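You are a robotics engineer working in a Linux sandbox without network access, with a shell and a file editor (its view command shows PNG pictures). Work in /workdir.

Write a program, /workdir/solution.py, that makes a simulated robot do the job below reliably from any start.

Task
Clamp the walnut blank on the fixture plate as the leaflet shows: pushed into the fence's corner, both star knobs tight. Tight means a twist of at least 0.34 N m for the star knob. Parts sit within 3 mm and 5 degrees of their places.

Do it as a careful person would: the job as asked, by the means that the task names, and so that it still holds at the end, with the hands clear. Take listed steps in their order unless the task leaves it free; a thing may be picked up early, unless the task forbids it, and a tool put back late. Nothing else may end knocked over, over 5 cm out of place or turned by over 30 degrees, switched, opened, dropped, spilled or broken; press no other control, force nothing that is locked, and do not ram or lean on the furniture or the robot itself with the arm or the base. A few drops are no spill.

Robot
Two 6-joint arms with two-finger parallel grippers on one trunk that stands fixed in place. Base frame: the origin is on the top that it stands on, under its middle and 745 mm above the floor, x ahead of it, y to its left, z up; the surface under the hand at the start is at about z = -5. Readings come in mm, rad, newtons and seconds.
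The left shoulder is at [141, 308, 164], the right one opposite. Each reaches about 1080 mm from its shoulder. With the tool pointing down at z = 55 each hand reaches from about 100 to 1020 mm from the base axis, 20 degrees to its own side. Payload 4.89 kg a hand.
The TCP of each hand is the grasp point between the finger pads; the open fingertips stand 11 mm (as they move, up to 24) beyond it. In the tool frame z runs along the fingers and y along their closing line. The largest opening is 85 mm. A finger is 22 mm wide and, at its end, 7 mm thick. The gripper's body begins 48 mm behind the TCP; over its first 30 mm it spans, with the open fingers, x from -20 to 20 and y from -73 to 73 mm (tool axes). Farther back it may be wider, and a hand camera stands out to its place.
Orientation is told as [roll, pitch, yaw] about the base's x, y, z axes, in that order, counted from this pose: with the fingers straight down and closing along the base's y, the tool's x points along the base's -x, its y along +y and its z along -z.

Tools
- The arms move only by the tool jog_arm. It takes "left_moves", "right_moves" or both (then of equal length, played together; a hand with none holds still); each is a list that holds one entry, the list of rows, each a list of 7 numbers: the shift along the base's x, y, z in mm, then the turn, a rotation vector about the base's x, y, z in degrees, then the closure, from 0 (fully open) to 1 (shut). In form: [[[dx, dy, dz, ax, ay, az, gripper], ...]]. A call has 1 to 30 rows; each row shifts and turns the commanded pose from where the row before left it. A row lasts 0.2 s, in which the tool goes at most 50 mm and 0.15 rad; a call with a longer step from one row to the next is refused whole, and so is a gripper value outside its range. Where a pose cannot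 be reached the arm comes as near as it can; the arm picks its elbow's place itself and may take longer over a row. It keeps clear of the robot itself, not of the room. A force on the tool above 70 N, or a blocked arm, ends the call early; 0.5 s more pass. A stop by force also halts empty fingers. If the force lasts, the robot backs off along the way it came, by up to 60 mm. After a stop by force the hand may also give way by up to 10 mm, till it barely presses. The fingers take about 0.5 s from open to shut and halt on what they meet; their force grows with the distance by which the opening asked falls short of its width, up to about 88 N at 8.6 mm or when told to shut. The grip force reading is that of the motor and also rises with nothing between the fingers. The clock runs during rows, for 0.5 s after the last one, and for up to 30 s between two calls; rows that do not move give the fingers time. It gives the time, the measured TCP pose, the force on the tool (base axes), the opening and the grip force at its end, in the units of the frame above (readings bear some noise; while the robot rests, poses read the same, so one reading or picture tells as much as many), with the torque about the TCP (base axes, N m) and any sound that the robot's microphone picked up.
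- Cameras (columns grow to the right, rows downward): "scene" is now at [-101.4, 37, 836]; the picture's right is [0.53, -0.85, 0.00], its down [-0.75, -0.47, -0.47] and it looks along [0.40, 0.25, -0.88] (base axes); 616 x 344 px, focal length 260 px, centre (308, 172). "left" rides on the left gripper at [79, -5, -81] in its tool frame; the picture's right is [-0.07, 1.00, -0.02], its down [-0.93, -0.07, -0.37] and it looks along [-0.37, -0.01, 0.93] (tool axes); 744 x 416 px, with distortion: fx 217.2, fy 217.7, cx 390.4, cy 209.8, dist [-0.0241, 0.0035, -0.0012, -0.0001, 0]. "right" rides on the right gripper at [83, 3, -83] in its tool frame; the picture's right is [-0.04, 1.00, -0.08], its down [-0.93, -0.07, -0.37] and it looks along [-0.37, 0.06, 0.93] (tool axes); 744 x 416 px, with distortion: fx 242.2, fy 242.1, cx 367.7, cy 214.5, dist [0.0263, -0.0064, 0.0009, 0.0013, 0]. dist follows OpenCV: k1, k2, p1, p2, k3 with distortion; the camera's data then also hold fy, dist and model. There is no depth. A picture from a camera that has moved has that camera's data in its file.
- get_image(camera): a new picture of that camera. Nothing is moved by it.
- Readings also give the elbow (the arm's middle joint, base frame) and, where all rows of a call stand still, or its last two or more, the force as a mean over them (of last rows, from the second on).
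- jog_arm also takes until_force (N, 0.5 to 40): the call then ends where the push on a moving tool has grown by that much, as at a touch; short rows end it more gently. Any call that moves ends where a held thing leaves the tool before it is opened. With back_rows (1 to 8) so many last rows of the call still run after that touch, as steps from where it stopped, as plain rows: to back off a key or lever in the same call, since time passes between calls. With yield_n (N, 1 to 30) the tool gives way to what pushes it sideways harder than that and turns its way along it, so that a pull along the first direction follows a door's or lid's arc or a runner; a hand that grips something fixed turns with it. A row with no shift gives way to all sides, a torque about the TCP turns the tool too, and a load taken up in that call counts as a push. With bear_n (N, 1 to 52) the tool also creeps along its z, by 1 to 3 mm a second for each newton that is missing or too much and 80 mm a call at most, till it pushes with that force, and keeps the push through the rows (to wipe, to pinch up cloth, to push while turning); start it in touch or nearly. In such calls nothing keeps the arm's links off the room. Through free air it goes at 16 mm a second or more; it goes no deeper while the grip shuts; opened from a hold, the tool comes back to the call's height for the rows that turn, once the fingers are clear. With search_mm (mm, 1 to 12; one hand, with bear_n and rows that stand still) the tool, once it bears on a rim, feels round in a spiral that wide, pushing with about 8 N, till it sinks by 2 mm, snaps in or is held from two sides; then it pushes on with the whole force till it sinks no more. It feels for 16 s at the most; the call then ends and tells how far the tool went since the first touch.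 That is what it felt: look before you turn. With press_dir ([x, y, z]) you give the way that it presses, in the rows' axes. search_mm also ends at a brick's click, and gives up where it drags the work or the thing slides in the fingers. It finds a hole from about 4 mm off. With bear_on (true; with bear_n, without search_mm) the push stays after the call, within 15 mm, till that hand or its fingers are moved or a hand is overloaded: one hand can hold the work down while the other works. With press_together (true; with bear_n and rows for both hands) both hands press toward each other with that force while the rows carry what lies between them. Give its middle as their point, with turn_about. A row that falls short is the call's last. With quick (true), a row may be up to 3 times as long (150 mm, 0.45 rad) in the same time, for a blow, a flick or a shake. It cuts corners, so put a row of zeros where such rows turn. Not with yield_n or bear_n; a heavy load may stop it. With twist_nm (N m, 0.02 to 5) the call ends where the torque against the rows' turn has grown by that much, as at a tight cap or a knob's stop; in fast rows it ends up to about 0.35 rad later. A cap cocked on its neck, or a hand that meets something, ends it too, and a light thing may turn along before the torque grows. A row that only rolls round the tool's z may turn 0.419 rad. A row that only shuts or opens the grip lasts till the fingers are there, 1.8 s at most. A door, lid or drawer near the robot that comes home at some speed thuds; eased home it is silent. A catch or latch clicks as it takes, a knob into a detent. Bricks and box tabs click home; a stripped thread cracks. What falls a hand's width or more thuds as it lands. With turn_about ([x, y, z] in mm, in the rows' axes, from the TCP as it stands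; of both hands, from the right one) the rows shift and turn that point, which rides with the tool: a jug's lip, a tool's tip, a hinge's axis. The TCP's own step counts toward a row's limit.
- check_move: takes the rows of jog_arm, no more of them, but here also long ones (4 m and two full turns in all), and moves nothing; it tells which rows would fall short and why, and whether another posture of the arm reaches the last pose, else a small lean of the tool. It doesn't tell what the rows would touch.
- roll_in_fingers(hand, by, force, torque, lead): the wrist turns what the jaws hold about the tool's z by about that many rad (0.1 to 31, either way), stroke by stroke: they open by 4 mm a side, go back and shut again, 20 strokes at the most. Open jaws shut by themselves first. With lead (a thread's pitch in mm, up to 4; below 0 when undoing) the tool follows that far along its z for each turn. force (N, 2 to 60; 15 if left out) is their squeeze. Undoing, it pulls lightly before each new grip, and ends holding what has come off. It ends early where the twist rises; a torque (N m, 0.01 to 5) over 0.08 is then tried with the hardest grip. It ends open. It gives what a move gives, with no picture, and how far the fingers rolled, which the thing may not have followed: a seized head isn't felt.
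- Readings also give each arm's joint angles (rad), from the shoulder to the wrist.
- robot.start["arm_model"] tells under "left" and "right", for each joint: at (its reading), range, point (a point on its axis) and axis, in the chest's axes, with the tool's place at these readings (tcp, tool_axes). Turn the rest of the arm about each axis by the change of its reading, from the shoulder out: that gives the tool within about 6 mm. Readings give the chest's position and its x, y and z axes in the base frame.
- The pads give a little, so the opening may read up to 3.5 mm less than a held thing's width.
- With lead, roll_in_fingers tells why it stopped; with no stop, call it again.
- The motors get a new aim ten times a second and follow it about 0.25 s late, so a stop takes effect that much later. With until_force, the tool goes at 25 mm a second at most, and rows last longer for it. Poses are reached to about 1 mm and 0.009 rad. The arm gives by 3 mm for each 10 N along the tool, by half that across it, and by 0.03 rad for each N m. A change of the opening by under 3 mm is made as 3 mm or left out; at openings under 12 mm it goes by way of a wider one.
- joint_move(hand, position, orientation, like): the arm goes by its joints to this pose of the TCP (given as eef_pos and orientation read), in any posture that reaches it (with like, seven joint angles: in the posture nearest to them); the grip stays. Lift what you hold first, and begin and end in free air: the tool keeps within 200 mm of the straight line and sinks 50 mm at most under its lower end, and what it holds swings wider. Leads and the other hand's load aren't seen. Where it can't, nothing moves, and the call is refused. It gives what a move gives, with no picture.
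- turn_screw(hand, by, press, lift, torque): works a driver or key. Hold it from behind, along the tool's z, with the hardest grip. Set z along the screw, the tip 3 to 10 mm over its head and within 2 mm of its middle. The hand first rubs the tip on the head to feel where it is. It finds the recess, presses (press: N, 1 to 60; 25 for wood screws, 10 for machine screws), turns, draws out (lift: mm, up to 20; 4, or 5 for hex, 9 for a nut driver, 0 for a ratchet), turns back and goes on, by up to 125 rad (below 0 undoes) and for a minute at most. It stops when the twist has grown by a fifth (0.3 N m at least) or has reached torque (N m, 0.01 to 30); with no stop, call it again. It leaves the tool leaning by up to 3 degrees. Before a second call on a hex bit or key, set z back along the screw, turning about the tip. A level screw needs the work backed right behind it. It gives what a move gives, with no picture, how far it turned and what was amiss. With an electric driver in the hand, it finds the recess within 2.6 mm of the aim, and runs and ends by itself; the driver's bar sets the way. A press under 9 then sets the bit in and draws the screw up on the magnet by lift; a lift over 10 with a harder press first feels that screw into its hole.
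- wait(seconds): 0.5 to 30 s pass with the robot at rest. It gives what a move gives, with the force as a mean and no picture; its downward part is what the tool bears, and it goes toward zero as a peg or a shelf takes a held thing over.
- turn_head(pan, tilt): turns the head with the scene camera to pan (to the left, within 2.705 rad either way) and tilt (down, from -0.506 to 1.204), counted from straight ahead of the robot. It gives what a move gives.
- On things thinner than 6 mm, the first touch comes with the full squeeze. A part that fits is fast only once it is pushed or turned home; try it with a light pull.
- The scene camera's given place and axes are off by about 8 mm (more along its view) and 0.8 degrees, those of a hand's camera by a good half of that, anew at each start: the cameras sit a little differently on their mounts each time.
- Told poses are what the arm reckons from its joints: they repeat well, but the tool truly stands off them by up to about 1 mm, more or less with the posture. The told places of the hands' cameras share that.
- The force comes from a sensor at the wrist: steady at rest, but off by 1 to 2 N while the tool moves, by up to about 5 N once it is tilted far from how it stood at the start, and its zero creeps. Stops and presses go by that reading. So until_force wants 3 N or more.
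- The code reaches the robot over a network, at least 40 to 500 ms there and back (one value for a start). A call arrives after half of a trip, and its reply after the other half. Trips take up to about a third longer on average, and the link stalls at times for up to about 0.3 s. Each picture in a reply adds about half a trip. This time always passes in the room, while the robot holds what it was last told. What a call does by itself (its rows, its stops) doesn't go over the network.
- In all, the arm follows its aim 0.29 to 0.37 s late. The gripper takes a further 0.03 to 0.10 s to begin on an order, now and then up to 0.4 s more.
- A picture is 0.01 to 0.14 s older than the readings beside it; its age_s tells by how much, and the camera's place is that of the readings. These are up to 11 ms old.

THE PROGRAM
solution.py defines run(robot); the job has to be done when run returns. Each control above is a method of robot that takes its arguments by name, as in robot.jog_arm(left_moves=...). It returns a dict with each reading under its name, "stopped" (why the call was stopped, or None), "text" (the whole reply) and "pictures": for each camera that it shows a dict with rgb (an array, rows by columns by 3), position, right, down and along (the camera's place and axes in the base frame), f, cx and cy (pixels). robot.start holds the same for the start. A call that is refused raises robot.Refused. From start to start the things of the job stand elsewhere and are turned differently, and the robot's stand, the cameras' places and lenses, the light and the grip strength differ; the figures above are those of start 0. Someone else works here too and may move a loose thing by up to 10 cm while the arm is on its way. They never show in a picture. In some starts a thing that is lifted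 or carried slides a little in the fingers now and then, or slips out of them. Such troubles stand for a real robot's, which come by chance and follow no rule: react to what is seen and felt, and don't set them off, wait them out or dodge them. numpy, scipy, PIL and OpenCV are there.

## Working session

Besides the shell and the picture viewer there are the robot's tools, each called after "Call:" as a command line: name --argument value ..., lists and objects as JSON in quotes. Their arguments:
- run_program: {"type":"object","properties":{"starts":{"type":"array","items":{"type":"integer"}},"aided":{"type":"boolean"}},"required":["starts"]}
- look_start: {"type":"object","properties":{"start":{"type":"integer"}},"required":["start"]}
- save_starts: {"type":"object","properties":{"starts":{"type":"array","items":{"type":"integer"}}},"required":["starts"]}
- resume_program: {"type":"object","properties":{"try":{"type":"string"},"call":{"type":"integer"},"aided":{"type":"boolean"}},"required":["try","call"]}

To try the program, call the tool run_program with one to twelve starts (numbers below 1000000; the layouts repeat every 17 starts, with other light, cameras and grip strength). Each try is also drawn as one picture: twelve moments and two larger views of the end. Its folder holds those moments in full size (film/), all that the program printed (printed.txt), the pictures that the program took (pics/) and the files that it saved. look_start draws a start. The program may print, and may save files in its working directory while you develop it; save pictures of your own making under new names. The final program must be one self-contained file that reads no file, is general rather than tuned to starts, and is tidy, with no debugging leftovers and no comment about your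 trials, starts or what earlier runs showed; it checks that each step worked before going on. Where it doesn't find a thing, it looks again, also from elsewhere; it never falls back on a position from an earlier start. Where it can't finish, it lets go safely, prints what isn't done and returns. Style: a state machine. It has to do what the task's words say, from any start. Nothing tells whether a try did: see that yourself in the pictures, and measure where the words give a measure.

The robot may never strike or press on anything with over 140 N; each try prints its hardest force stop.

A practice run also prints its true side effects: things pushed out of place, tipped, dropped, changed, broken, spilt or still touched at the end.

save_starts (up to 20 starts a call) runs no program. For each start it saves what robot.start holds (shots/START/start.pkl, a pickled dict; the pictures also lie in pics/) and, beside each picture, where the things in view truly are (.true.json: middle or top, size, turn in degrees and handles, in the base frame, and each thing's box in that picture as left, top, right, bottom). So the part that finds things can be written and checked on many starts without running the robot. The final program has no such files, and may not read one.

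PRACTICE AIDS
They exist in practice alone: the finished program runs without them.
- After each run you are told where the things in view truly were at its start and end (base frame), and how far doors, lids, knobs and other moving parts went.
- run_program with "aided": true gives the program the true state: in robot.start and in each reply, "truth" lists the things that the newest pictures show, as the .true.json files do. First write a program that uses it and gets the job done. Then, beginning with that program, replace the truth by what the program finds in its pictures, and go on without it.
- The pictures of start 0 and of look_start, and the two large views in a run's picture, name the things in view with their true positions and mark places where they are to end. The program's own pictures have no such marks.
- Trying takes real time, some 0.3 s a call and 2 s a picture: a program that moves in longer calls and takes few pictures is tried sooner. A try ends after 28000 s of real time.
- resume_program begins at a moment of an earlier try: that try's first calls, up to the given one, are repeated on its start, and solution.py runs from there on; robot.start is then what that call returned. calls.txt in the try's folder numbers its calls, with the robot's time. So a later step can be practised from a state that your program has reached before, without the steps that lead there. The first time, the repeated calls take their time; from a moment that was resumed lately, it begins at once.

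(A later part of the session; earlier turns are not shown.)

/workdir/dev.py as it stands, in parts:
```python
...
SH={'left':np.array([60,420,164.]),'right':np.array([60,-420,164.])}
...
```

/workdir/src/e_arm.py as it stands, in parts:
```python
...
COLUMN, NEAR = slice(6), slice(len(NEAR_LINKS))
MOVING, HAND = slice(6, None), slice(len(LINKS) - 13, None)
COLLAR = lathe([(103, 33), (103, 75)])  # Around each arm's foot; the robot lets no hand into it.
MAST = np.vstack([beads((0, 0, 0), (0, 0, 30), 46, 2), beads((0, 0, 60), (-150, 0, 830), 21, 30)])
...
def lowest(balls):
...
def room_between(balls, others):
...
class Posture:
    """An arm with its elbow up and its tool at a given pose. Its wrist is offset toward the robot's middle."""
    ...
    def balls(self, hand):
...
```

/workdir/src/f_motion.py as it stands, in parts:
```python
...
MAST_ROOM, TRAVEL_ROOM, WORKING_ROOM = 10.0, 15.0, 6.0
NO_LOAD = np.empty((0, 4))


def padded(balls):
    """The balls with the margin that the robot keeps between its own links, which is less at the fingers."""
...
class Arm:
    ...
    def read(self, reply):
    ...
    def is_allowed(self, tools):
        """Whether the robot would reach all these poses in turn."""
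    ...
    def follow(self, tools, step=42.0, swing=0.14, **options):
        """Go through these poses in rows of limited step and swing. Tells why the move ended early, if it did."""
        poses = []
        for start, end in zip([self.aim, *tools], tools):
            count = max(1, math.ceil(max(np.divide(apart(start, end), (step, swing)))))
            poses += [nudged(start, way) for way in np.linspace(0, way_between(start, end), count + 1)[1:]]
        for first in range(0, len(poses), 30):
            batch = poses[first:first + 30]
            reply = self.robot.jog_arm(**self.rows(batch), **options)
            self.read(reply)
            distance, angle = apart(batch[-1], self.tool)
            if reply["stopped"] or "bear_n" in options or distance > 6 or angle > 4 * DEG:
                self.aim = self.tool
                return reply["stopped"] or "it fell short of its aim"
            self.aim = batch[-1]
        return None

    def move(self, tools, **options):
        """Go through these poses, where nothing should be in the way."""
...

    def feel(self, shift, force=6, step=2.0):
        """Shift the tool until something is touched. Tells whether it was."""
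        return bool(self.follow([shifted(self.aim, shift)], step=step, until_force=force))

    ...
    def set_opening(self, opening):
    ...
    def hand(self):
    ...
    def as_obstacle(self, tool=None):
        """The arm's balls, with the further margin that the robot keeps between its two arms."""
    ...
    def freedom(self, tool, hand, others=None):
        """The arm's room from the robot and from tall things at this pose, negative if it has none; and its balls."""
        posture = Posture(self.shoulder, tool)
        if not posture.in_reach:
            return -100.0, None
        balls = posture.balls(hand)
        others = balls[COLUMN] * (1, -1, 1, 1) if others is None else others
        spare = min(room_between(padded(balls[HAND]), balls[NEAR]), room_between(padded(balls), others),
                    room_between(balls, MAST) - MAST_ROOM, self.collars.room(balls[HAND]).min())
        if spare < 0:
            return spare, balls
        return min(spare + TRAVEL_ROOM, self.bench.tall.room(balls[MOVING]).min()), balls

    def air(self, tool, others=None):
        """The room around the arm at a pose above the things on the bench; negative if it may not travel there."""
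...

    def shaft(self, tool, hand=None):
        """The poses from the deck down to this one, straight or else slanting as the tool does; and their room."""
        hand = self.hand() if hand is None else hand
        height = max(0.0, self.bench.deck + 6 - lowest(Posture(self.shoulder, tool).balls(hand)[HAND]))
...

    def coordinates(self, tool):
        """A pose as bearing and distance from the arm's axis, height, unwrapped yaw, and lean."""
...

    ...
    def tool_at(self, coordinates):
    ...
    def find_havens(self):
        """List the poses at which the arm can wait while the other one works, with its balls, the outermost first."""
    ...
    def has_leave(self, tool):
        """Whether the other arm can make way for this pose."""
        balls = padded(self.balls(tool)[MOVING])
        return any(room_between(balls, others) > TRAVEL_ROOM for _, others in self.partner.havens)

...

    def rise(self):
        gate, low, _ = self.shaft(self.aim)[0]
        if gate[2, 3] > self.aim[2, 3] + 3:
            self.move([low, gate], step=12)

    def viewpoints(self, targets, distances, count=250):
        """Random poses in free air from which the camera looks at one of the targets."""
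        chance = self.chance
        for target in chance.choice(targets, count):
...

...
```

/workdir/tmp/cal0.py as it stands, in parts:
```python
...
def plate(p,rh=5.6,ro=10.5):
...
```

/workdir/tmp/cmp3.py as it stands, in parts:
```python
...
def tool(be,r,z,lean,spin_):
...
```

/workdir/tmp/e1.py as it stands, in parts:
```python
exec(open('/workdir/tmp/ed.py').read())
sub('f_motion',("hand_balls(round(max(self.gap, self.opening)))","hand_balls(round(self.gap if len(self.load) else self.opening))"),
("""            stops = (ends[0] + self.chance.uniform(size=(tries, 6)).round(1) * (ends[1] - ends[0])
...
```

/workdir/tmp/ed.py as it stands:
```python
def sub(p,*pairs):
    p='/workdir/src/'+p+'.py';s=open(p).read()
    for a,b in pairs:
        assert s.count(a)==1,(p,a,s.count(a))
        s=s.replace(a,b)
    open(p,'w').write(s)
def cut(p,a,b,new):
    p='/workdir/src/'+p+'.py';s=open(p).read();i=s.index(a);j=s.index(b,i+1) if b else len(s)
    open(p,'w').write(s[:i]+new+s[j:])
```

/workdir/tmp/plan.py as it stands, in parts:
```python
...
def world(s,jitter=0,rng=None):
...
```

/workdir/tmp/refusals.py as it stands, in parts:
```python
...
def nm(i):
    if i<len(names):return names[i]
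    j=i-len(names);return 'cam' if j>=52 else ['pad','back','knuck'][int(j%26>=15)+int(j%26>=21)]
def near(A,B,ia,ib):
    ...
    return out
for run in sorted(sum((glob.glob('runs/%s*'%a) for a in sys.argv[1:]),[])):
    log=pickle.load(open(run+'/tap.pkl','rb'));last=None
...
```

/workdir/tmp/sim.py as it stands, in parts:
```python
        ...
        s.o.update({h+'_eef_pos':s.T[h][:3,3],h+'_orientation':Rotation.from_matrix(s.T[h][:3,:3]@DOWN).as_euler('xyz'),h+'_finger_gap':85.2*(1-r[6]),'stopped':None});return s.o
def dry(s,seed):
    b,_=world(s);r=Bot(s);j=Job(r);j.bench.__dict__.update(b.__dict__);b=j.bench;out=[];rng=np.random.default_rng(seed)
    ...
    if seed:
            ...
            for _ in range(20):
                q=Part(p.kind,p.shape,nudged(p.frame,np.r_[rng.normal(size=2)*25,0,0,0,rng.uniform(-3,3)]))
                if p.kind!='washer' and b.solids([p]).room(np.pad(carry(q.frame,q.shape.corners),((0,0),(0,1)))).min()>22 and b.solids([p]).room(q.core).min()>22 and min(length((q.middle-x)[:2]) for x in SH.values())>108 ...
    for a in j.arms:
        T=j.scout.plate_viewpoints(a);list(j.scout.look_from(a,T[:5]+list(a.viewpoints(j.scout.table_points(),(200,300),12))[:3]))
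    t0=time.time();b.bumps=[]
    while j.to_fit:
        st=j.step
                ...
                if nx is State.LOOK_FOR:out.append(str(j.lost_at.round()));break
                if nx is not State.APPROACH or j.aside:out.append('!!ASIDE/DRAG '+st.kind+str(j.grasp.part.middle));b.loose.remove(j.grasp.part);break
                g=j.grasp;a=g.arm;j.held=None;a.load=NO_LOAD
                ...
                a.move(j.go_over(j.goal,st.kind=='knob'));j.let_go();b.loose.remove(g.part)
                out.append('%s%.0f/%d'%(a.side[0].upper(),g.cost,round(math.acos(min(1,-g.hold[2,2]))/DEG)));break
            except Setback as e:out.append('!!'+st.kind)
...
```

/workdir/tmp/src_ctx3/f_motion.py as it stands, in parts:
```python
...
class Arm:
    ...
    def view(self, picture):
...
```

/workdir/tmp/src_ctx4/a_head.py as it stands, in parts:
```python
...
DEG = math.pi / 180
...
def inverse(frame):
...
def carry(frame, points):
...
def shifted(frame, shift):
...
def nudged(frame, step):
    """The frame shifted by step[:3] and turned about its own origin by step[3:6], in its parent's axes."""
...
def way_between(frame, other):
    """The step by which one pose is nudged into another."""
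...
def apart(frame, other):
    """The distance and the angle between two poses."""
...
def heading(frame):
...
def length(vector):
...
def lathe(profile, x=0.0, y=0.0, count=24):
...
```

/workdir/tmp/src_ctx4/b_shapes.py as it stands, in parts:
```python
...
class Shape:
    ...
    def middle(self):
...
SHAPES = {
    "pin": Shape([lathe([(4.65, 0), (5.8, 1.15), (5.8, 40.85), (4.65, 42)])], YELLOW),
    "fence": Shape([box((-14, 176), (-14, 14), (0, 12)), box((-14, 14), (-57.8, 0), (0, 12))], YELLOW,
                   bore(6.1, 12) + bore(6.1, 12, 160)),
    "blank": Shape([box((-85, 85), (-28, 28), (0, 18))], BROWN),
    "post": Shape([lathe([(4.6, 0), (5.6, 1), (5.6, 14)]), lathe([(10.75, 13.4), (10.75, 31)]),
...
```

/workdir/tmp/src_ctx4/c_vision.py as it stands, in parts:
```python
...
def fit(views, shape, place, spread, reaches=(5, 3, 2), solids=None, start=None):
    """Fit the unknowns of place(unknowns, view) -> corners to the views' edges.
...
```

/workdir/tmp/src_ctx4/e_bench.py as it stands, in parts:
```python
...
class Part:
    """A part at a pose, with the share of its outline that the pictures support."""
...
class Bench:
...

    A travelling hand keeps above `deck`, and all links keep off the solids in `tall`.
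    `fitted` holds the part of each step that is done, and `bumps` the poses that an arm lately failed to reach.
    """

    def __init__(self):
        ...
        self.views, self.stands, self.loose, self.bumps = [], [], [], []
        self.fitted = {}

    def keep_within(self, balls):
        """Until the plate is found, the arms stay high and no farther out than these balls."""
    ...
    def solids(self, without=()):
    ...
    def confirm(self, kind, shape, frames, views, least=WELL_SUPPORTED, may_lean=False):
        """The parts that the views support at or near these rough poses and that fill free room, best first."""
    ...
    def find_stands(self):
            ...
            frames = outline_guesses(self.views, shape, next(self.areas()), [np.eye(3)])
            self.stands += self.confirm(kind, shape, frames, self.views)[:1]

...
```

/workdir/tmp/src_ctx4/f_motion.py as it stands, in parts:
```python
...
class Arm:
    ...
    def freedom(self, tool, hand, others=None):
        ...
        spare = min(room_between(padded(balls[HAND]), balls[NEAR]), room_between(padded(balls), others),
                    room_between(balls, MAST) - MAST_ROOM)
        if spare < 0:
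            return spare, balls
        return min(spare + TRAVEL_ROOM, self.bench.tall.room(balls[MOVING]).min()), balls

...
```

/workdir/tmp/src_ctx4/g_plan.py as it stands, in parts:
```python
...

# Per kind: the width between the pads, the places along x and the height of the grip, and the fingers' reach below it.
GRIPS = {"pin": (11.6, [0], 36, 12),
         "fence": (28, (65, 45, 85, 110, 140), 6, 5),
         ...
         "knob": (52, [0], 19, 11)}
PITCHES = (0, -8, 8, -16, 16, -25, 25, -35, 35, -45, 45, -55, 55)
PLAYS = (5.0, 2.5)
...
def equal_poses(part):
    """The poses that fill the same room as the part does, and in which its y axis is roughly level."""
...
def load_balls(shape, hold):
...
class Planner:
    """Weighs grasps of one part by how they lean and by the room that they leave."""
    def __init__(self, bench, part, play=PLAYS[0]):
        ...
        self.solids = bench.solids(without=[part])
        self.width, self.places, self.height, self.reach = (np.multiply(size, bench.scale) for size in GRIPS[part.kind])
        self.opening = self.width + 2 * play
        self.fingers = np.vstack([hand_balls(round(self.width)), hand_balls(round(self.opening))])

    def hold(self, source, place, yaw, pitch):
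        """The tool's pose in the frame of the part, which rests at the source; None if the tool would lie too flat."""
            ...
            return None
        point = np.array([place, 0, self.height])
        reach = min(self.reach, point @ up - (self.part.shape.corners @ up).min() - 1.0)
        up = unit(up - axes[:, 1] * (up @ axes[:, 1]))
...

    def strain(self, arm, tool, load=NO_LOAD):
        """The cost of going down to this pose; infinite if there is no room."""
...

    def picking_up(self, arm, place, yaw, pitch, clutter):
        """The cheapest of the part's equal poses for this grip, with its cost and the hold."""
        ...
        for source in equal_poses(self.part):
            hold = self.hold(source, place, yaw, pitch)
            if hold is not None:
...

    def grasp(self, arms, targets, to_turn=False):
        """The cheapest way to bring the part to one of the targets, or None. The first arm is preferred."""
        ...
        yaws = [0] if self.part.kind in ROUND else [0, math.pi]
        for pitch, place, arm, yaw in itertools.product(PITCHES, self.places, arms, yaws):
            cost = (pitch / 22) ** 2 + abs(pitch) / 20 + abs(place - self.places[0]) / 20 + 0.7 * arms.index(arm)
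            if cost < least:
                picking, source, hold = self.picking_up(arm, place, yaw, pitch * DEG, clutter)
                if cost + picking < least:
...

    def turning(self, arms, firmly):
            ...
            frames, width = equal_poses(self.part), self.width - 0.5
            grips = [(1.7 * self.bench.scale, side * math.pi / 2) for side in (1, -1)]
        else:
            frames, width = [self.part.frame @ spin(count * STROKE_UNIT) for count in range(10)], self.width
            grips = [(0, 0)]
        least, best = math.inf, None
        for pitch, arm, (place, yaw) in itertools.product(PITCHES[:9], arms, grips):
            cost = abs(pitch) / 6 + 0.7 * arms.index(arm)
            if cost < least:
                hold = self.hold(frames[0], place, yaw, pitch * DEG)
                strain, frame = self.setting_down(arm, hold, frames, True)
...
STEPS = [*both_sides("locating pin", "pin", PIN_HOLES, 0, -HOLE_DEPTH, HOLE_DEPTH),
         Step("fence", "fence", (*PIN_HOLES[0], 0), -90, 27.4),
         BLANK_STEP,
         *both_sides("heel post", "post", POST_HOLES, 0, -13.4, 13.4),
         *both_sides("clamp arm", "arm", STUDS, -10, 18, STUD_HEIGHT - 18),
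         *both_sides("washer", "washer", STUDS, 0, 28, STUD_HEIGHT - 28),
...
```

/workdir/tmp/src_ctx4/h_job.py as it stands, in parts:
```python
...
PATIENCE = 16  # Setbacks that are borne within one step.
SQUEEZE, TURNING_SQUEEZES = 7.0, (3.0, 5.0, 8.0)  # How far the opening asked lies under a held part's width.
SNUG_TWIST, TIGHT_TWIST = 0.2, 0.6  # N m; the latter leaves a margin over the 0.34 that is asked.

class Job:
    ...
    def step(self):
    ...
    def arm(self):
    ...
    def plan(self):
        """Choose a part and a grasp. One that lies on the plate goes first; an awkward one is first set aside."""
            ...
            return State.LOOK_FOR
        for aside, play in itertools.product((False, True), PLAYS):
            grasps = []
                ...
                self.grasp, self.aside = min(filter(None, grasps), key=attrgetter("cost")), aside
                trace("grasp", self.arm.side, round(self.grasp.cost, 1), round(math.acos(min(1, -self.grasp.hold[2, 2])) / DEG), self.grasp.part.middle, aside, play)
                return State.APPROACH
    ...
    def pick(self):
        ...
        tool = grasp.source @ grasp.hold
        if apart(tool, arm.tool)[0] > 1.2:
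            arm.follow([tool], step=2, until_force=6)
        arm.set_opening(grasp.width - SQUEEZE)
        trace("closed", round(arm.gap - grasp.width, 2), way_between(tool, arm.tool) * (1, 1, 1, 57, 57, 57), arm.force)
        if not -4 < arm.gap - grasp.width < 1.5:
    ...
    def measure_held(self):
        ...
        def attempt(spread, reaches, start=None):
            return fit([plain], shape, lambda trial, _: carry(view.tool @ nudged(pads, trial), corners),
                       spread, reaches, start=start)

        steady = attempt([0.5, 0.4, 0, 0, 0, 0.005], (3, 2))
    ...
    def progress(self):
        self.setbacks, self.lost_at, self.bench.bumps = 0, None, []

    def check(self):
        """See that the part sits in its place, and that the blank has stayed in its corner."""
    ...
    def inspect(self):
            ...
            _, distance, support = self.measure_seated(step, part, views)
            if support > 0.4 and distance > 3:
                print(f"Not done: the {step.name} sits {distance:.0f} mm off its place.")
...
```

```bash
cd /workdir && python3 - <<'EOF'
exec(open('/workdir/tmp/ed.py').read())
sub('e_arm',("lathe([(103, 33), (103, 75)])","lathe([(105, 31), (105, 77)])"))
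cut('f_motion','    def shaft(self','    def coordinates','''    def shafts(self, tool, hand):
        """Ways from the deck down to this pose, each with its room: straight, then slanting as the tool does."""
        height = max(0.0, self.bench.deck + 6 - lowest(Posture(self.shoulder, tool).balls(hand)[HAND]))
        back = tool[:3, 2] * (1, 1, 0) / tool[2, 2]
        for below, above in SLANTS:
            low = shifted(tool, (Z + below * back) * min(height, 16))
            gate = shifted(low, (Z + above * back) * max(height - 16, 0))
            room = min(self.freedom(between, hand)[0] for between in np.linspace(gate, low, 5))
            yield [gate, low, tool], room - below - above

    def shaft(self, tool, hand=None):
        """The first of the ways down to this pose that has ample room, or else the one with the most."""
        best = (None, -math.inf)
        for way in self.shafts(tool, self.hand() if hand is None else hand):
            best = max(best, way, key=itemgetter(1))
            if best[1] > TRAVEL_ROOM + 4:
                break
        return best

''')
cut('f_motion','    def rise(self','    def viewpoints','''    def rise(self):
        """Go up to the deck, by another slant where one is barred."""
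        ways = [self.shaft(self.aim), *self.shafts(self.aim, self.hand())]
        if ways[0][0][0][2, 3] > self.aim[2, 3] + 3:
            gate, low, _ = next((way for way, _ in ways if self.is_allowed(in_steps(way[::-1], 6))), ways[0][0])
            self.move([low, gate], step=12)

''')
sub('f_motion',("""NO_LOAD = np.empty((0, 4))
""","""SLANTS = ((0, 0), (0, 1), (0, 2), (1.2, 1), (1.2, 2))  # Of a shaft's lower and upper stretch, against the tool's.
NO_LOAD = np.empty((0, 4))


def in_steps(tools, step, swing=0.14):
    \"\"\"Poses that lead from the first of these through the others, with a limited step and swing between them.\"\"\"
    poses = []
    for start, end in zip(tools, tools[1:]):
        count = max(1, math.ceil(max(np.divide(apart(start, end), (step, swing)))))
        poses += [nudged(start, way) for way in np.linspace(0, way_between(start, end), count + 1)[1:]]
    return poses
"""),
("""        poses = []
        for start, end in zip([self.aim, *tools], tools):
            count = max(1, math.ceil(max(np.divide(apart(start, end), (step, swing)))))
            poses += [nudged(start, way) for way in np.linspace(0, way_between(start, end), count + 1)[1:]]
        for first""","""        poses = in_steps([self.aim, *tools], step, swing)
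        for first"""),
("""    def feel(self, shift,""","""    def trim(self, tool):
        \"\"\"Make up, gently, for what the measured pose lacks of this one.\"\"\"
        for _ in range(2):
            if apart(tool, self.tool)[0] > 0.8:
                self.aim = self.tool
                self.follow([tool], step=2, until_force=6)

    def feel(self, shift,"""))
sub('g_plan',("""# Per kind: the width between the pads, the places along x and the height of the grip, and the fingers' reach below it.
""","""# Per kind: the width between the pads, the places along x and the height of the grip, and the fingers' reach below it.
"""),("(self.part.shape.corners @ up).min() - 1.0)","(self.part.shape.corners @ up).min() - 0.5)"))
sub('h_job',("""        if apart(tool, arm.tool)[0] > 1.2:
            arm.follow([tool], step=2, until_force=6)
        arm.set_opening(grasp.width - SQUEEZE)
""","""        arm.trim(tool)
        arm.set_opening(grasp.width - SQUEEZES.get(grasp.part.kind, 7.0))
"""),
("""SQUEEZE, TURNING_SQUEEZES = 7.0, (3.0, 5.0, 8.0)  # How far the opening asked lies under a held part's width.
""","""SQUEEZES = {"washer": 4.0, "knob": 4.5}  # How far the opening asked lies under a held part's width.
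TURNING_SQUEEZES = (3.0, 5.0, 8.0)
"""),
("""            return fit([plain], shape, lambda trial, _: carry(view.tool @ nudged(pads, trial), corners),
                       spread, reaches, start=start)
""","""            slide, support = fit([plain], shape, lambda trial, _: carry(view.tool @ nudged(pads, trial), corners),
                                 spread, reaches, start=start)
            return slide, support - 0.5 * abs(slide[4])
"""),
("if support > 0.4 and distance > 3:","""if support > 0.5 and distance > 3 and step.kind != "washer":"""))
sub('e_bench',("self.stands += self.confirm(kind, shape, frames, self.views)[:1]","self.stands += self.confirm(kind, shape, frames, self.views, least=0.42)[:1]"))
EOF
cat > tmp/seats.py <<'EOF'
from dev import *
Ls=pickle.load(open('tmp/layouts.pkl','rb'))
for s,d in sorted(Ls.items()):
    print(s,[round(min(length((carry(d['plate'],np.multiply(st.place,d['scale']))-x)[:2]) for x in SH.values())) for st in STEPS[:8]])
EOF
./py tmp/seats.py; time ./py tmp/sim.py 0
```

```text
0 [386, 357, 386, 323, 269, 246, 295, 274]
1 [422, 377, 422, 348, 300, 261, 326, 290]
2 [356, 326, 356, 292, 240, 215, 265, 243]
3 [400, 347, 400, 324, 286, 237, 309, 265]
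4 [328, 387, 328, 324, 234, 301, 260, 321]
5 [419, 370, 419, 343, 300, 256, 325, 284]
6 [373, 355, 373, 315, 254, 244, 281, 272]
7 [386, 513, 386, 443, 363, 465, 373, 479]
8 [449, 528, 449, 478, 386, 473, 406, 485]
9 [252, 242, 252, 194, 131, 133, 158, 160]
10 [415, 514, 415, 462, 375, 451, 390, 465]
11 [414, 509, 414, 441, 351, 439, 371, 455]
12 [398, 363, 398, 330, 279, 249, 305, 278]
13 [360, 430, 360, 364, 270, 344, 295, 364]
14 [418, 391, 418, 354, 295, 275, 322, 304]
15 [209, 330, 209, 259, 178, 291, 187, 297]
16 [341, 335, 341, 290, 224, 226, 251, 253]
0.0 8s L0/0 L0/0 L2/0 L2/0 L2/0 L3/8 L1/0 L1/0 L4/0 L4/0 L1/0 R6/8 l*7 l*7 l*7 l*7
1.0 8s L0/0 L0/0 L2/0 L2/0 L2/0 !!ASIDE/DRAG post[152.42 355.49  20.77] L1/0 L3/0 L5/0 L5/0 L1/0 L1/0 l*7 l*7 l*7 l*7
2.0 8s L0/0 L1/8 L4/0 L4/16 L2/8 L4/16 L1/0 L1/8 L4/0 L4/0 L3/0 R7/8 l*7 l*7 l*7 l*7
3.0 10s L3/16 !!ASIDE/DRAG pin[156.61 362.8   17.74] L3/0 L2/0 L2/0 L2/8 L1/0 L1/0 L7/0 L8/0 L1/0 L2/8 l*7 l*7 l*7 l*7
4.0 11s L0/0 L0/0 L4/0 L3/0 L2/8 L6/0 L1/0 L2/0 L4/0 L4/0 L2/8 L2/0 l*7 l*7 l*7 l*7
5.0 7s L0/0 L0/0 L4/0 L5/0 L2/0 L4/16 L0/0 L12/45 L3/0 L3/0 L1/0 L1/0 l*7 l*7 l*7 l*7
6.0 12s L0/0 R3/0 L5/0 L5/0 L2/8 !!post [171. 420.  19.] L1/0 R3/0 L6/0 L5/0 L3/0 R4/0 l*7 l*7 l*7 l*7
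7.0 16s R1/0 R1/0 R5/0 !!ASIDE/DRAG blank[137.84 262.28  -0.36] R4/16 R4/0 R1/0 R5/8 R5/0 R5/0 R2/0 L3/0 r*7 r*7 r*7 r*7
8.0 12s R1/0 R3/16 L5/8 R5/8 R1/0 L3/0 L1/0 L1/0 L7/0 L7/0 L1/0 L2/0 l*7 l*7 l*7 l*7
9.0 15s L4/25 R7/8 L7/8 L15/45 L6/25 R6/8 L6/16 L6/25 L7/16 L7/16 L7/25 R6/8 l*2 r*2 r*4 r*4
10.0 10s L1/0 R2/0 R3/0 R7/0 R1/0 R1/0 R1/0 R2/0 R3/0 R3/0 R1/0 L13/16 r*7 r*7 r*7 r*7
11.0 11s L1/0 R4/8 L3/0 L7/16 L1/0 L2/0 L1/0 L1/0 L5/0 L5/0 L1/0 L1/0 l*7 l*7 l*7 l*7
12.0 8s L0/0 L0/0 L4/0 L4/0 L2/0 L3/16 L1/0 L1/0 L5/0 L5/0 L3/0 L5/25 l*7 l*7 l*7 l*7
13.0 13s L0/0 L0/0 L3/0 R7/0 R2/0 R4/0 R1/0 R12/16 !l L5/0 L5/0 L2/0 L2/0 l*7 l*7 l*7 l*7
14.0 7s L0/0 L1/0 L5/0 L2/0 L2/0 L2/8 L1/0 L2/0 L4/0 L4/0 L1/0 L1/0 l*7 l*7 l*7 l*7
15.0 12s !l !l !l R1/0 R1/0 R8/0 R5/0 R2/0 R13/35 R3/0 R4/0 R4/0 R5/0 R5/25 L9/0 r*6 r*7 r*7 r*7
16.0 10s L0/0 L0/0 L2/0 L3/0 L3/8 R6/8 L2/8 R5/0 L7/0 L6/0 L1/0 L2/0 l*7 l*7 l*7 l*7
real	1m39.516s
user	3m15.734s
sys	0m0.643s
```

```bash
cd /workdir && cat > tmp/nearbase.py <<'EOF'
import json,glob,numpy as np,re,os
for d in sorted(glob.glob('shots/*'),key=lambda d:(int(d[6:])%17,int(d[6:]))):
    T={}
    for f in glob.glob(d+'/pics/*.true.json')+glob.glob(d+'/*.true.json'):
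        J=json.load(open(f));J=J['things'] if isinstance(J,dict) else J
        for t in J:T[(t['name'],*t['centre'][:2])]=t
    out=[]
    for t in T.values():
        c=np.array(t['centre']);r=min(np.hypot(c[0]-60,c[1]-y) for y in(420,-420))
        if r<175 or 'plate' in t['name']:out.append('%s %s r%d'%(t['name'].split()[-1],c.round().astype(int).tolist(),r))
    print(int(d[6:])%17,d[6:],*out,sep=' | ')
EOF
python3 tmp/nearbase.py | cut -c1-170
```

```text
0 | 0
0 | 17 | knob [193, 361, 6] r145
1 | 1 | post [152, 355, 21] r112
1 | 18
2 | 2
2 | 19
3 | 3 | pin [195, 518, 18] r166
3 | 20 | pin [195, 518, 18] r166 | pin [156, 363, 18] r111
4 | 4
4 | 21
4 | 100015
5 | 5 | arm [233, 431, -5] r173
5 | 22 | arm [233, 431, -5] r173
6 | 6 | pin [209, 378, 18] r154 | post [171, 420, 19] r111
6 | 23 | pin [209, 378, 18] r154 | post [171, 420, 19] r111
7 | 7
7 | 24
8 | 8 | post [139, -284, 14] r157
8 | 25
9 | 9 | knob [-63, 332, 6] r151
9 | 26 | pin [136, 316, 14] r128 | knob [-63, 332, 6] r151
10 | 10
10 | 27
11 | 11
11 | 28
12 | 12 | knob [226, 409, 8] r166
12 | 29 | knob [226, 409, 8] r166
13 | 13 | blank [95, 265, 3] r158
13 | 30 | blank [95, 265, 3] r158
14 | 14
14 | 31
15 | 15 | fence [208, 438, -3] r149
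15 | 32 | fence [208, 438, -3] r149
15 | 49 | fence [208, 438, -3] r149
15 | 66 | fence [208, 438, -3] r149
16 | 16
16 | 33
```

```bash
cd /workdir && python3 - <<'EOF'
exec(open('/workdir/tmp/ed.py').read())
sub('e_arm',("lathe([(105, 31), (105, 77)])","lathe([(102, 34), (102, 74)])"))
cut('g_plan','# Per kind: the width','PITCHES =','''# Per kind: the width between the pads, the squeeze, the fingers' reach below the grip, and the grips (x, z), best first.
GRIPS = {"pin": (11.6, 7, 12, [(0, 36), (0, 28), (-4, 28), (4, 28), (-8, 27), (8, 27)]),
         "fence": (28, 7, 6, [(x, 6) for x in (65, 45, 85, 110, 140)]),
         "blank": (56, 7, 3, [(x, 16) for x in (0, -20, 20, -38, 38, -65, 65)]),
         "post": (21.5, 7, 9, [(x, 25) for x in (0, -4, 4, -8, 8)]),
         "arm": (23.8, 7, 5, [(x, 5) for x in (-5, -20, 10, -33)]),
         "washer": (24, 4, 2.5, [(0, 2.5)]),
         "knob": (52, 4.5, 11, [(0, 19)])}
''')
sub('g_plan',("""        self.width, self.places, self.height, self.reach = (np.multiply(size, bench.scale) for size in GRIPS[part.kind])
""","""        self.width, _, self.reach, self.grips = (np.multiply(size, bench.scale) for size in GRIPS[part.kind])
"""),
("def hold(self, source, place, yaw, pitch):","def hold(self, source, grip, yaw, pitch):"),
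("point = np.array([place, 0, self.height])","point = np.array([grip[0], 0, grip[1]])"),
("def picking_up(self, arm, place, yaw","def picking_up(self, arm, grip, yaw"),
("hold = self.hold(source, place, yaw, pitch)","hold = self.hold(source, grip, yaw, pitch)"),
("""        for pitch, place, arm, yaw in itertools.product(PITCHES, self.places, arms, yaws):
            cost = (pitch / 22) ** 2 + abs(pitch) / 20 + abs(place - self.places[0]) / 20 + 0.7 * arms.index(arm)
""","""        for grip, pitch, arm, yaw in itertools.product(self.grips, PITCHES, arms, yaws):
            off_centre = length(grip - self.grips[0]) / self.part.shape.radius
            cost = (pitch / 22) ** 2 + abs(pitch) / 20 + 5 * off_centre + 0.7 * arms.index(arm)
"""),
("self.picking_up(arm, place, yaw,","self.picking_up(arm, grip, yaw,"),
("""            grips = [(1.7 * self.bench.scale, side * math.pi / 2) for side in (1, -1)]
""","""            grip, yaws = self.grips[0] + (1.7 * self.bench.scale, 0), (math.pi / 2, -math.pi / 2)
"""),
("            grips = [(0, 0)]\n","            grip, yaws = self.grips[0], [0]\n"),
("for pitch, arm, (place, yaw) in itertools.product(PITCHES[:9], arms, grips):","for pitch, arm, yaw in itertools.product(PITCHES[:9], arms, yaws):"),
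("self.hold(frames[0], place, yaw,","self.hold(frames[0], grip, yaw,"))
sub('h_job',("SQUEEZES.get(grasp.part.kind, 7.0)","GRIPS[grasp.part.kind][1]"),
("""SQUEEZES = {"washer": 4.0, "knob": 4.5}  # How far the opening asked lies under a held part's width.
TURNING_SQUEEZES = (3.0, 5.0, 8.0)
""","""TURNING_SQUEEZES = (3.0, 5.0, 8.0)  # How far the opening asked lies under the knob's width.
"""))
EOF
time ./py tmp/sim.py 0 1 3 6 7 9 10
```

```text
multiprocessing.pool.RemoteTraceback: 
"""
Traceback (most recent call last):
  File "/workdir/tmp/sim.py", line 33, in dry
    nx=j.plan()
  File "/workdir/src/h_job.py", line 154, in plan
    dragging = Planner(bench, parts[0]).dragging(arms)
  File "/workdir/src/g_plan.py", line 165, in dragging
    top = part.middle if part.kind in ROUND else carry(part.frame, (self.places[0], 0, 0))
                                                                    ^^^^^^^^^^^
AttributeError: 'Planner' object has no attribute 'places'
"""

The above exception was the direct cause of the following exception:

Traceback (most recent call last):
  File "/workdir/tmp/sim.py", line 54, in <module>
    for l in Pool(os.cpu_count()).starmap(dry,[(s,int(A[0])) for s in (map(int,A[1:]) if A[1:] else range(17))],1):print(l)
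             ~~~~~~~~~~~~~~~~~~~~~~~~~~~~^^^^^^^^^^^^^^^^^^^^^^^^^^^^^^^^^^^^^^^^^^^^^^^^^^^^^^^^^^^^^^^^^^^^^^^^^
AttributeError: 'Planner' object has no attribute 'places'

real	0m48.359s
user	1m29.678s
sys	0m0.347s
```

```bash
cd /workdir && sed -i 's/(self.places\[0\], 0, 0)/(self.grips[0, 0], 0, 0)/' src/g_plan.py && cat > tmp/why.py <<'EOF'
import sys;A=sys.argv[1:];sys.argv=sys.argv[:1]
from dev import *
exec(open('/workdir/tmp/plan.py').read().split("if __name__")[0])
s,kind=int(A[0]),A[1]
b,arms=world(s)
for a in arms:a.find_havens()
p=min((p for p in b.loose if p.kind==kind),key=lambda p:min(length((p.middle-x)[:2]) for x in SH.values()));print(p.middle,b.table,heading(p.frame)/DEG)
P=Planner(b,p)
for grip in P.grips:
  for a in arms:
    out=[]
    for pitch in sorted(PITCHES):
        best=(-99,-99,-99)
        for yaw in (0,math.pi):
          for src in equal_poses(p):
            h=P.hold(src,grip,yaw,pitch*DEG)
            if h is None:continue
            r=a.freedom(src@h,P.fingers)[0]
            if r<-10:continue
            sh=a.shaft(src@h,np.vstack([P.fingers,load_balls(p.shape,h)]))[1]
            best=max(best,(min(r,sh),r,sh,P.strain(a,src@h,load_balls(p.shape,h))))
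        out.append('   .   ' if best[0]==-99 else '%3d/%2d%s'%(*best[1:3],'*' if best[3]<1e9 else ' '))
    print(grip.round(),a.side[0],*out)
EOF
./py tmp/why.py 6 post & ./py tmp/why.py 7 blank > tmp/o2; wait; cat tmp/o2
```

```text
[170.52 420.13  18.94] -1.5885573664527826 115.98848852370449
[ 0. 23.] l  -3/30    0/26    0/21   -5/-5     .       .       .       .       .       .     -8/-5    0/26   15/34 
[ 0. 23.] r  -3/30   -2/22    0/21   16/17*  15/15*  -9/-8     .       .       .       .     -8/-5   -2/22   -3/30 
[-4. 23.] l  15/34   17/30*  18/24*  -1/14     .       .       .       .       .       .     -5/-4   17/30*  16/38 
[-4. 23.] r  15/34    0/26   18/24*  19/21*  19/18*  -5/-5     .       .       .       .     -5/-4    0/26   15/34 
[ 4. 23.] l  15/34   17/30*  18/24*  -1/14     .       .       .       .       .       .     -5/-4   17/30*  16/38 
[ 4. 23.] r  15/34    0/26   18/24*  19/21*  19/18*  -5/-5     .       .       .       .     -5/-4    0/26   15/34 
[-7. 23.] l  16/37   19/32*  21/27*  17/18*    .       .       .       .       .       .     -3/13   19/32*  18/40 
[-7. 23.] r  16/37   17/29*  17/24*  22/23*  22/21*  -1/13     .       .       .       .     -2/-2   17/29*  16/37 
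[ 7. 23.] l  16/37   19/31*  21/25*  17/18*    .       .       .       .       .       .     -3/13   19/31*  18/39 
[ 7. 23.] r  16/37   17/29*  17/24*  22/21*  22/18*  -1/13     .       .       .       .     -2/-2   17/29*  16/37 
[137.84 262.28  -0.36] -8.858834230066773 -116.01385301910126
[ 0. 15.] l  31/-9   49/-3     .       .       .       .       .       .       .       .       .     49/-3   31/-6 
[ 0. 15.] r    .       .     20/22   50/28   44/28   41/28   37/28   31/28   25/26   16/16   -6/-7     .       .   
[-19.  15.] l   0/11   34/-5    3/-16     .     -9/-68     .       .       .     -9/-68     .      3/-16   34/-5    0/13 
[-19.  15.] r    .     -5/-3   36/28   35/28   30/28   56/28   52/28   45/28   38/28   25/28   18/18   -5/-4     .   
[19. 15.] l   0/11   34/-5    3/-16     .     -9/-68     .       .       .     -9/-68     .      3/-16   34/-5    0/13 
[19. 15.] r    .     -5/-3   36/28   35/28   30/28   56/28   52/28   45/28   38/28   25/28   18/18   -5/-4     .   
[-36.  15.] l  35/-26   21/-7   19/-16     .       .       .       .       .       .       .     19/-16   21/-7   35/-25 
[-36.  15.] r    .     24/26   28/28   22/22   53/28   70/28   66/28   59/28   47/28   31/28   20/21   16/18   -9/-1 
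[36. 15.] l  35/-26   21/-7   19/-16     .       .       .       .       .       .       .     19/-16   21/-7   35/-25 
[36. 15.] r    .     24/26   28/28   22/22   53/28   70/28   66/28   59/28   47/28   31/28   20/21   16/18   -9/-1 
[-61.  15.] l  19/-14   -5/-3   41/-2     .       .     -1/-68     .     -1/-68     .       .     41/-2   -5/-3   19/-13 
[-61.  15.] r  -4/17   15/15   -3/17   -8/-5   32/28   60/28   88/28   80/28   61/28   42/28   23/28   16/18   16/16 
[61. 15.] l  19/-14   -5/-3   41/-2     .       .     -1/-68     .     -1/-68     .       .     41/-2   -5/-3   19/-13 
[61. 15.] r  -4/17   15/15   -3/17   -8/-5   32/28   60/28   88/28   80/28   61/28   42/28   23/28   16/18   16/16 
```

```bash
cd /workdir && sed -i 's/lathe(\[(102, 34), (102, 74)\])/lathe([(107, 30), (107, 78)])/' src/e_arm.py && cat > tmp/why2.py <<'EOF'
import sys
from dev import *
exec(open('/workdir/tmp/plan.py').read().split("if __name__")[0])
b,arms=world(7)
for a in arms:a.find_havens();print(len(a.havens))
p=[p for p in b.loose if p.kind=='blank'][0]
P=Planner(b,p);a=arms[1]
print([(q.kind,q.middle.round()) for q in b.loose+b.stands if length(q.middle-p.middle)<150],b.plate[:3,3])
for src in equal_poses(p):
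    h=P.hold(src,P.grips[0],0,0);t=src@h;room,balls=a.freedom(t,P.fingers)
    if balls is not None:print(room,P.solids.room(balls[HAND]).round(1).min(),P.solids.room(balls[HAND]).argmin(),a.has_leave(t))
EOF
./py tmp/why2.py; cat tmp/plan.py | head -30
```

```text
4
72
[('blank', array([138., 262.,  -0.]))] [311.09  62.74  10.02]
31.83715948692862 74.3 5 False
from dev import *
class Fake:
    def __init__(s,n): s.start=pickle.load(open(f'shots/{n}/start.pkl','rb'))
def world(s,jitter=0,rng=None):
    d=survey(s);b=Bench();b.set_plate(d['plate'],d['scale']);b.views=[v for v in d['V'] if v.hand=='left' and v.tag!='start']
    for t in d['T']:
        k=t['name'].split()[-1]
        if t['name']=='fixture leaflet':b.leaflet=Part('leaflet',LEAFLET.scaled(t['size'][0]/399),pose((*t['centre'][:2],b.table),turn(Z*(heading(b.plate)+wrap(t['yaw']*DEG-heading(b.plate),math.pi/2)))))
        if k in SHAPES:
            sh=b.shapes[k];c=[]
            for dy in(0,90,180,270):
                R=turn(Z*(t['yaw']+dy)*DEG)@turn(Y*(90*DEG if t['tilt']>45 else 0));f=sh.resting(R,(*t['centre'][:2],b.table+8*(k=='washer')))
                V=b.best_views(b.views,f[:3,3],b.tall,2);c.append(fit_pose(V,sh,f,[1,1,0,0,0,.05],(2,)) if V else (f,0))
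            b.loose.append(Part(k,sh,max(c,key=itemgetter(1))[0]))
    b.tall=Solids(b.tall_pieces());dz=b.table-b.plate[2,3]
    b.stands=[Part('rack',RACK,b.plate@pose((155,0,dz))),Part('block',BLOCK.scaled(b.scale),b.plate@pose((-48,-233,dz)))]
    r=Fake(s);L,R=Arm(r,'left',b),Arm(r,'right',b);L.partner=R;R.partner=L;L.mount.calibrated=True
    return b,[L,R]
if __name__=='__main__':
  for s in list(map(int,sys.argv[1:])):
    b,arms=world(s);out=[];t0=time.time()
    for st in STEPS:
        seat=Part(st.kind,b.shapes[st.kind],st.seat(b.plate,b.scale))
        T=equal_poses(seat) if st.kind!='knob' else [shifted(seat.frame,7*Z)@spin(a*DEG) for a in range(0,360,18)]
        G=[g for p in b.loose if p.kind==st.kind for g in [Planner(b,p).grasp(arms,T,st.kind=='knob')] if g]
        if G:
            g=min(G,key=attrgetter('cost'));b.loose.remove(g.part);g.arm.mount.calibrated=True
            out.append('%s %s%.0f/%d'%(st.kind[:2],g.arm.side[0].upper(),g.cost,round(math.acos(-g.hold[2,2])/DEG)))
        else:out.append(st.kind+' NONE')
        b.fitted.append(seat)
```

```bash
cd /workdir && cat >> tmp/why2.py <<'EOF'
L=arms[0];print('wall',carry(b.plate,(-200,505,0)),heading(b.plate)/DEG)
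t=[s@P.hold(s,P.grips[0],0,0) for s in equal_poses(p)];t=[x for x in t if a.freedom(x,P.fingers)[1] is not None][0];B=padded(a.balls(t)[MOVING])
for be in range(180,-181,-15):
    print(be,*['%4d/%4d'%(L.air(x),room_between(B,L.as_obstacle(x)[MOVING])) for d,h in((190, 420), (290, 300), (420, 450), (320, 600),(170,600),(230,500)) for x in [L.tool_at([be*DEG,d,h,be*DEG,0,0])]])
EOF
./py tmp/why2.py | tail -26
```

```text
wall [ 24.28 524.01   9.5 ] 10.267312132475778
180  -68/  54  -68/  57  -68/  58  -68/  58  -68/  51  -68/  56
165  -68/  57 -100/  58 -100/  58 -100/  58  -68/  56  -68/  58
150  -68/  58 -100/  57 -100/  56 -100/  57  -68/  58 -100/  58
135 -100/  58  -62/  55  -62/  51  -62/  54 -100/  58 -100/  56
120  -62/  55  -62/  48  -49/  43  -61/  47 -100/  57  -62/  52
105  -62/  50  -44/  40  -44/  34  -44/  38  -62/  53  -53/  45
90  -44/  41  -44/  25  -44/  24  -44/  28  -56/  45  -44/  35
75  -44/  13  -44/ -14  -44/  12  -44/  18  -44/  36  -44/   6
60  -44/ -27  -44/ -55  -44/ -19  -44/ -11  -44/  13  -44/ -33
45  -43/ -72  -44/ -90  -44/ -55  -44/ -47  -31/ -26  -44/ -73
30  -16/-113  -44/-119  -44/ -87  -44/ -81  -16/ -65  -20/-103
15   18/-131  -23/-106  -44/-119  -33/-105   19/ -97    4/-116
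0   20/-107   12/-127   15/-118   11/-127   57/-118   22/-115
-15   47/-125   50/-105   32/ -82   40/ -98   57/-112   43/-122
-30   56/-110  -10/ -65   12/ -50   14/ -58   58/-124   22/ -87
-45  -13/ -72  -67/ -40   -5/ -25   -9/ -35   28/ -91  -37/ -52
-60  -68/ -44  -68/ -66  -20/  -3  -29/ -11  -29/ -54  -68/ -28
-75  -68/ -18  -68/ -63  -30/ -20  -44/   7  -68/ -31  -68/  -6
-90  -68/   0  -68/ -63  -36/  -8  -54/  18  -68/  -8  -68/  11
-105  -68/  14  -68/ -16  -26/  -3  -58/  27  -68/  10  -68/  20
-120  -68/  24  -68/  35  -16/  40  -68/  36  -68/  19  -68/  30
-135  -68/  33  -68/  43  -68/  47  -68/  44  -68/  29  -68/  39
-150  -68/  42  -68/  49  -68/  53  -68/  50  -68/  38  -68/  46
-165  -68/  48  -68/  54  -68/  56  -68/  55  -68/  45  -68/  52
-180  -68/  54  -68/  57  -68/  58  -68/  58  -68/  51  -68/  56
```

```bash
cd /workdir && cat > tmp/why3.py <<'EOF'
import sys
from dev import *
exec(open('/workdir/tmp/plan.py').read().split("if __name__")[0])
exec(open('/workdir/tmp/refusals.py').read().split("for run in")[0].replace("return 'cam' if j>=52","return 'load' if j>=108 else 'cam' if j%54>=52").replace("j%26","j%54%26"))
b,arms=world(7)
p=[p for p in b.loose if p.kind=='blank'][0]
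P=Planner(b,p);a=arms[0]
for pitch in(-35,-45,45):
  for src in equal_poses(p):
    h=P.hold(src,P.grips[0],0,pitch*DEG);t=src@h;H=np.vstack([P.fingers,load_balls(p.shape,h)])
    if a.freedom(t,P.fingers)[0]<0:continue
    for (g,l,_),r in a.shafts(t,H):
        print(pitch,round(r),[round(a.freedom(x,H)[0]) for x in np.linspace(g,l,5)])
        x=min(np.linspace(g,l,5),key=lambda x:a.freedom(x,H)[0]);B=a.freedom(x,H)[1]
        if B is not None:print('    ',near(B,B,HAND,NEAR),round(room_between(B,MAST)),a.collars.room(B[HAND]).min())
EOF
./py tmp/why3.py
```

```text
-45 -68 [-68, -51, -30, -4, 24]
     {'load-base': 55, 'load-shoulder': 58, 'pad-base': 79, 'pad-shoulder': 80} 74 12.520965920825425
-45 -4 [-3, 12, 12, 15, 24]
     {'load-base': 94, 'load-shoulder': 97, 'load-lift': 113, 'pad-base': 142} 7 49.189955657680486
-45 -41 [-39, -26, -11, 34, 24]
     {'load-base': 157, 'load-shoulder': 159, 'load-lift': 166, 'pad-lift': 211} -29 111.42473362267303
-45 -17 [-14, -7, 20, 34, 31]
     {'load-base': 108, 'load-shoulder': 110, 'load-lift': 124, 'pad-lift': 159} -4 62.81933431679463
-45 -47 [-43, -30, -22, 18, 31]
     {'load-base': 174, 'load-shoulder': 175, 'load-lift': 181, 'load-upper': 227} -33 128.0310570590604
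45 -68 [-68, -51, -30, -4, 24]
     {'load-base': 55, 'load-shoulder': 58, 'pad-base': 79, 'pad-shoulder': 80} 74 12.520965920825425
45 -4 [-3, 12, 12, 15, 24]
     {'load-base': 94, 'load-shoulder': 97, 'load-lift': 113, 'pad-base': 142} 7 49.189955657680486
45 -41 [-39, -26, -11, 34, 24]
     {'load-base': 157, 'load-shoulder': 159, 'load-lift': 166, 'pad-lift': 211} -29 111.42473362267303
45 -17 [-14, -7, 20, 34, 31]
     {'load-base': 108, 'load-shoulder': 110, 'load-lift': 124, 'pad-lift': 159} -4 62.81933431679463
45 -47 [-43, -30, -22, 18, 31]
     {'load-base': 174, 'load-shoulder': 175, 'load-lift': 181, 'load-upper': 227} -33 128.0310570590604
```

```bash
cd /workdir && python3 - <<'EOF'
exec(open('/workdir/tmp/ed.py').read())
sub('f_motion',("""SLANTS = ((0, 0), (0, 1), (0, 2), (1.2, 1), (1.2, 2))  # Of a shaft's lower and upper stretch, against the tool's.
""","""SLANTS = [(0, 0), *itertools.product((0, 1.2), (0.7, 1.1, 1.6))]  # Of a shaft's two stretches, against the tool's.
"""))
EOF
time ./py tmp/sim.py 0 1 3 6 7 9 10
```

```text
1.0 10s L0/0 L0/0 L3/0 L2/0 L2/0 L16/25 L1/0 L3/0 L5/0 L5/0 L1/0 L1/0 l*7 l*7 l*7 l*7
3.0 13s L3/16 L15/25 L4/0 L2/0 L2/0 L2/8 L1/0 L1/0 L7/0 L8/0 L1/0 L2/8 l*7 l*7 l*7 l*7
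6.0 17s L0/0 R3/0 L5/0 L5/0 L2/8 L13/25 L1/0 R3/0 L6/0 L5/0 L3/0 R4/0 l*7 l*7 l*7 l*7
7.0 23s R1/0 R1/0 R6/0 L15/45 R3/0 L3/0 R1/0 R7/8 R5/0 R5/0 R2/0 L3/0 r*7 r*7 r*7 r*7
9.0 27s L4/25 R7/8 L7/8 L16/45 L6/25 R6/8 L6/16 L6/25 L7/16 L7/16 L7/25 R6/8 l*2 r*2 r*4 r*4
10.0 12s L1/0 R2/0 R3/0 R7/0 R1/0 R1/0 R1/0 R2/0 R3/0 R3/0 R1/0 L15/25 r*7 r*7 r*7 r*7
real	0m56.662s
user	1m47.485s
sys	0m0.232s
```

```bash
cd /workdir && python3 - <<'EOF'
exec(open('/workdir/tmp/ed.py').read())
sub('f_motion',("""                    room_between(balls, MAST) - MAST_ROOM, self.collars.room(balls[HAND]).min())
""","""                    room_between(balls, MAST) - MAST_ROOM)
        spare = min(spare + self.bench.leeway, self.collars.room(balls[HAND]).min())
"""),
("""        return any(room_between(balls, others) > TRAVEL_ROOM for _, others in self.partner.havens)""",
"""        return any(room_between(balls, others) + self.bench.leeway > TRAVEL_ROOM for _, others in self.partner.havens)"""))
sub('e_bench',("""    `fitted` holds the part of each step that is done, and `bumps` the poses that an arm lately failed to reach.
""","""    `fitted` holds the part of each step that is done, and `bumps` the poses that an arm lately failed to reach.
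    `leeway` is how much of the margins between the robot's links is waived for now and left to the robot's own check.
"""),("""        self.fitted = {}
""","""        self.fitted = {}
        self.leeway = 0.0
"""))
sub('h_job',("for aside, play in itertools.product((False, True), PLAYS):","for aside, bench.leeway, play in itertools.product((False, True), (0.0, 15.0), PLAYS):"),
("self.grasp.part.middle, aside, play)","self.grasp.part.middle, aside, play + bench.leeway)"),
("self.setbacks, self.lost_at, self.bench.bumps = 0, None, []","self.setbacks, self.lost_at, self.bench.bumps, self.bench.leeway = 0, None, [], 0.0"))
s=open('/workdir/tmp/sim.py').read()
s=s.replace("""                q=Part(p.kind,p.shape,nudged(p.frame,np.r_[rng.normal(size=2)*25,0,0,0,rng.uniform(-3,3)]))
""","""                q=Part(p.kind,p.shape,nudged(p.frame,np.r_[rng.normal(size=2)*25,0,0,0,rng.uniform(-3,3)]))
                if seed>100:q.frame=shifted(q.frame,(carry(b.plate,POOL[rng.integers(len(POOL))]+rng.normal(size=3)*15)-q.middle)*(1,1,0))
""").replace("def dry(","""POOL=[carry(inverse(d['plate']),t['centre']) for d in pickle.load(open('/workdir/tmp/layouts.pkl','rb')).values() for t in d['T'] if t['name'].split()[-1] in SHAPES and 'washer' not in t['name']]
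def dry(""").replace("out.append('%s%.0f/%d'%(a.side[0].upper(),","out.append('~'*(b.leeway>0)+'%s%.0f/%d'%(a.side[0].upper(),").replace("out.append('!!ASIDE/DRAG '","out.append('!!'+nx.name+' '").replace("b.bumps=[]\n    for st","j.progress()\n    for st")
s=s.replace(",1):print(l)",",1):print(l if os.environ.get('ALL') else ' '.join(w for i,w in enumerate(l.split()) if i<2 or not re.fullmatch(r'[LR]\\d+/\\d+|[lr]\\*[3-7]',w)))")
open('/workdir/tmp/sim.py','w').write(s)
EOF
(./py tmp/sim.py 101; ./py tmp/sim.py 102) 2>&1 | awk 'NF>2'
```

```text
0.101 16s ~L5/0
1.101 17s !!DRAG blank[631.39 211.65 8.19]
2.101 16s ~R15/45 !!DRAG arm[581.49 177.1 -5.5 ]
3.101 16s ~L16/45
5.101 9s ~L8/16
9.101 20s l*2 r*2
10.101 16s !!APPROACH blank[ 593.8 -186.68 5.24]
13.101 12s !r
14.101 15s !!blank [598. 83. 4.]
15.101 15s !!DRAG fence[197.17 487.64 -3.3 ]
3.102 14s ~R8/25
7.102 27s !!APPROACH blank[ 83.66 307.84 -0.36]
9.102 23s ~L16/25 l*2 r*2
10.102 21s ~L25/55
13.102 21s !!DRAG fence[46.7 78.36 -0.24] !!APPROACH blank[174.99 492.68 2.65]
14.102 13s ~L18/55
15.102 23s !r !r !r !!DRAG blank[30.98 91.95 -0.4 ]
16.102 22s !!APPROACH arm[165.48 472.38 -0.89]
```

```bash
cd /workdir && ./build
```

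```text
(no output)
```

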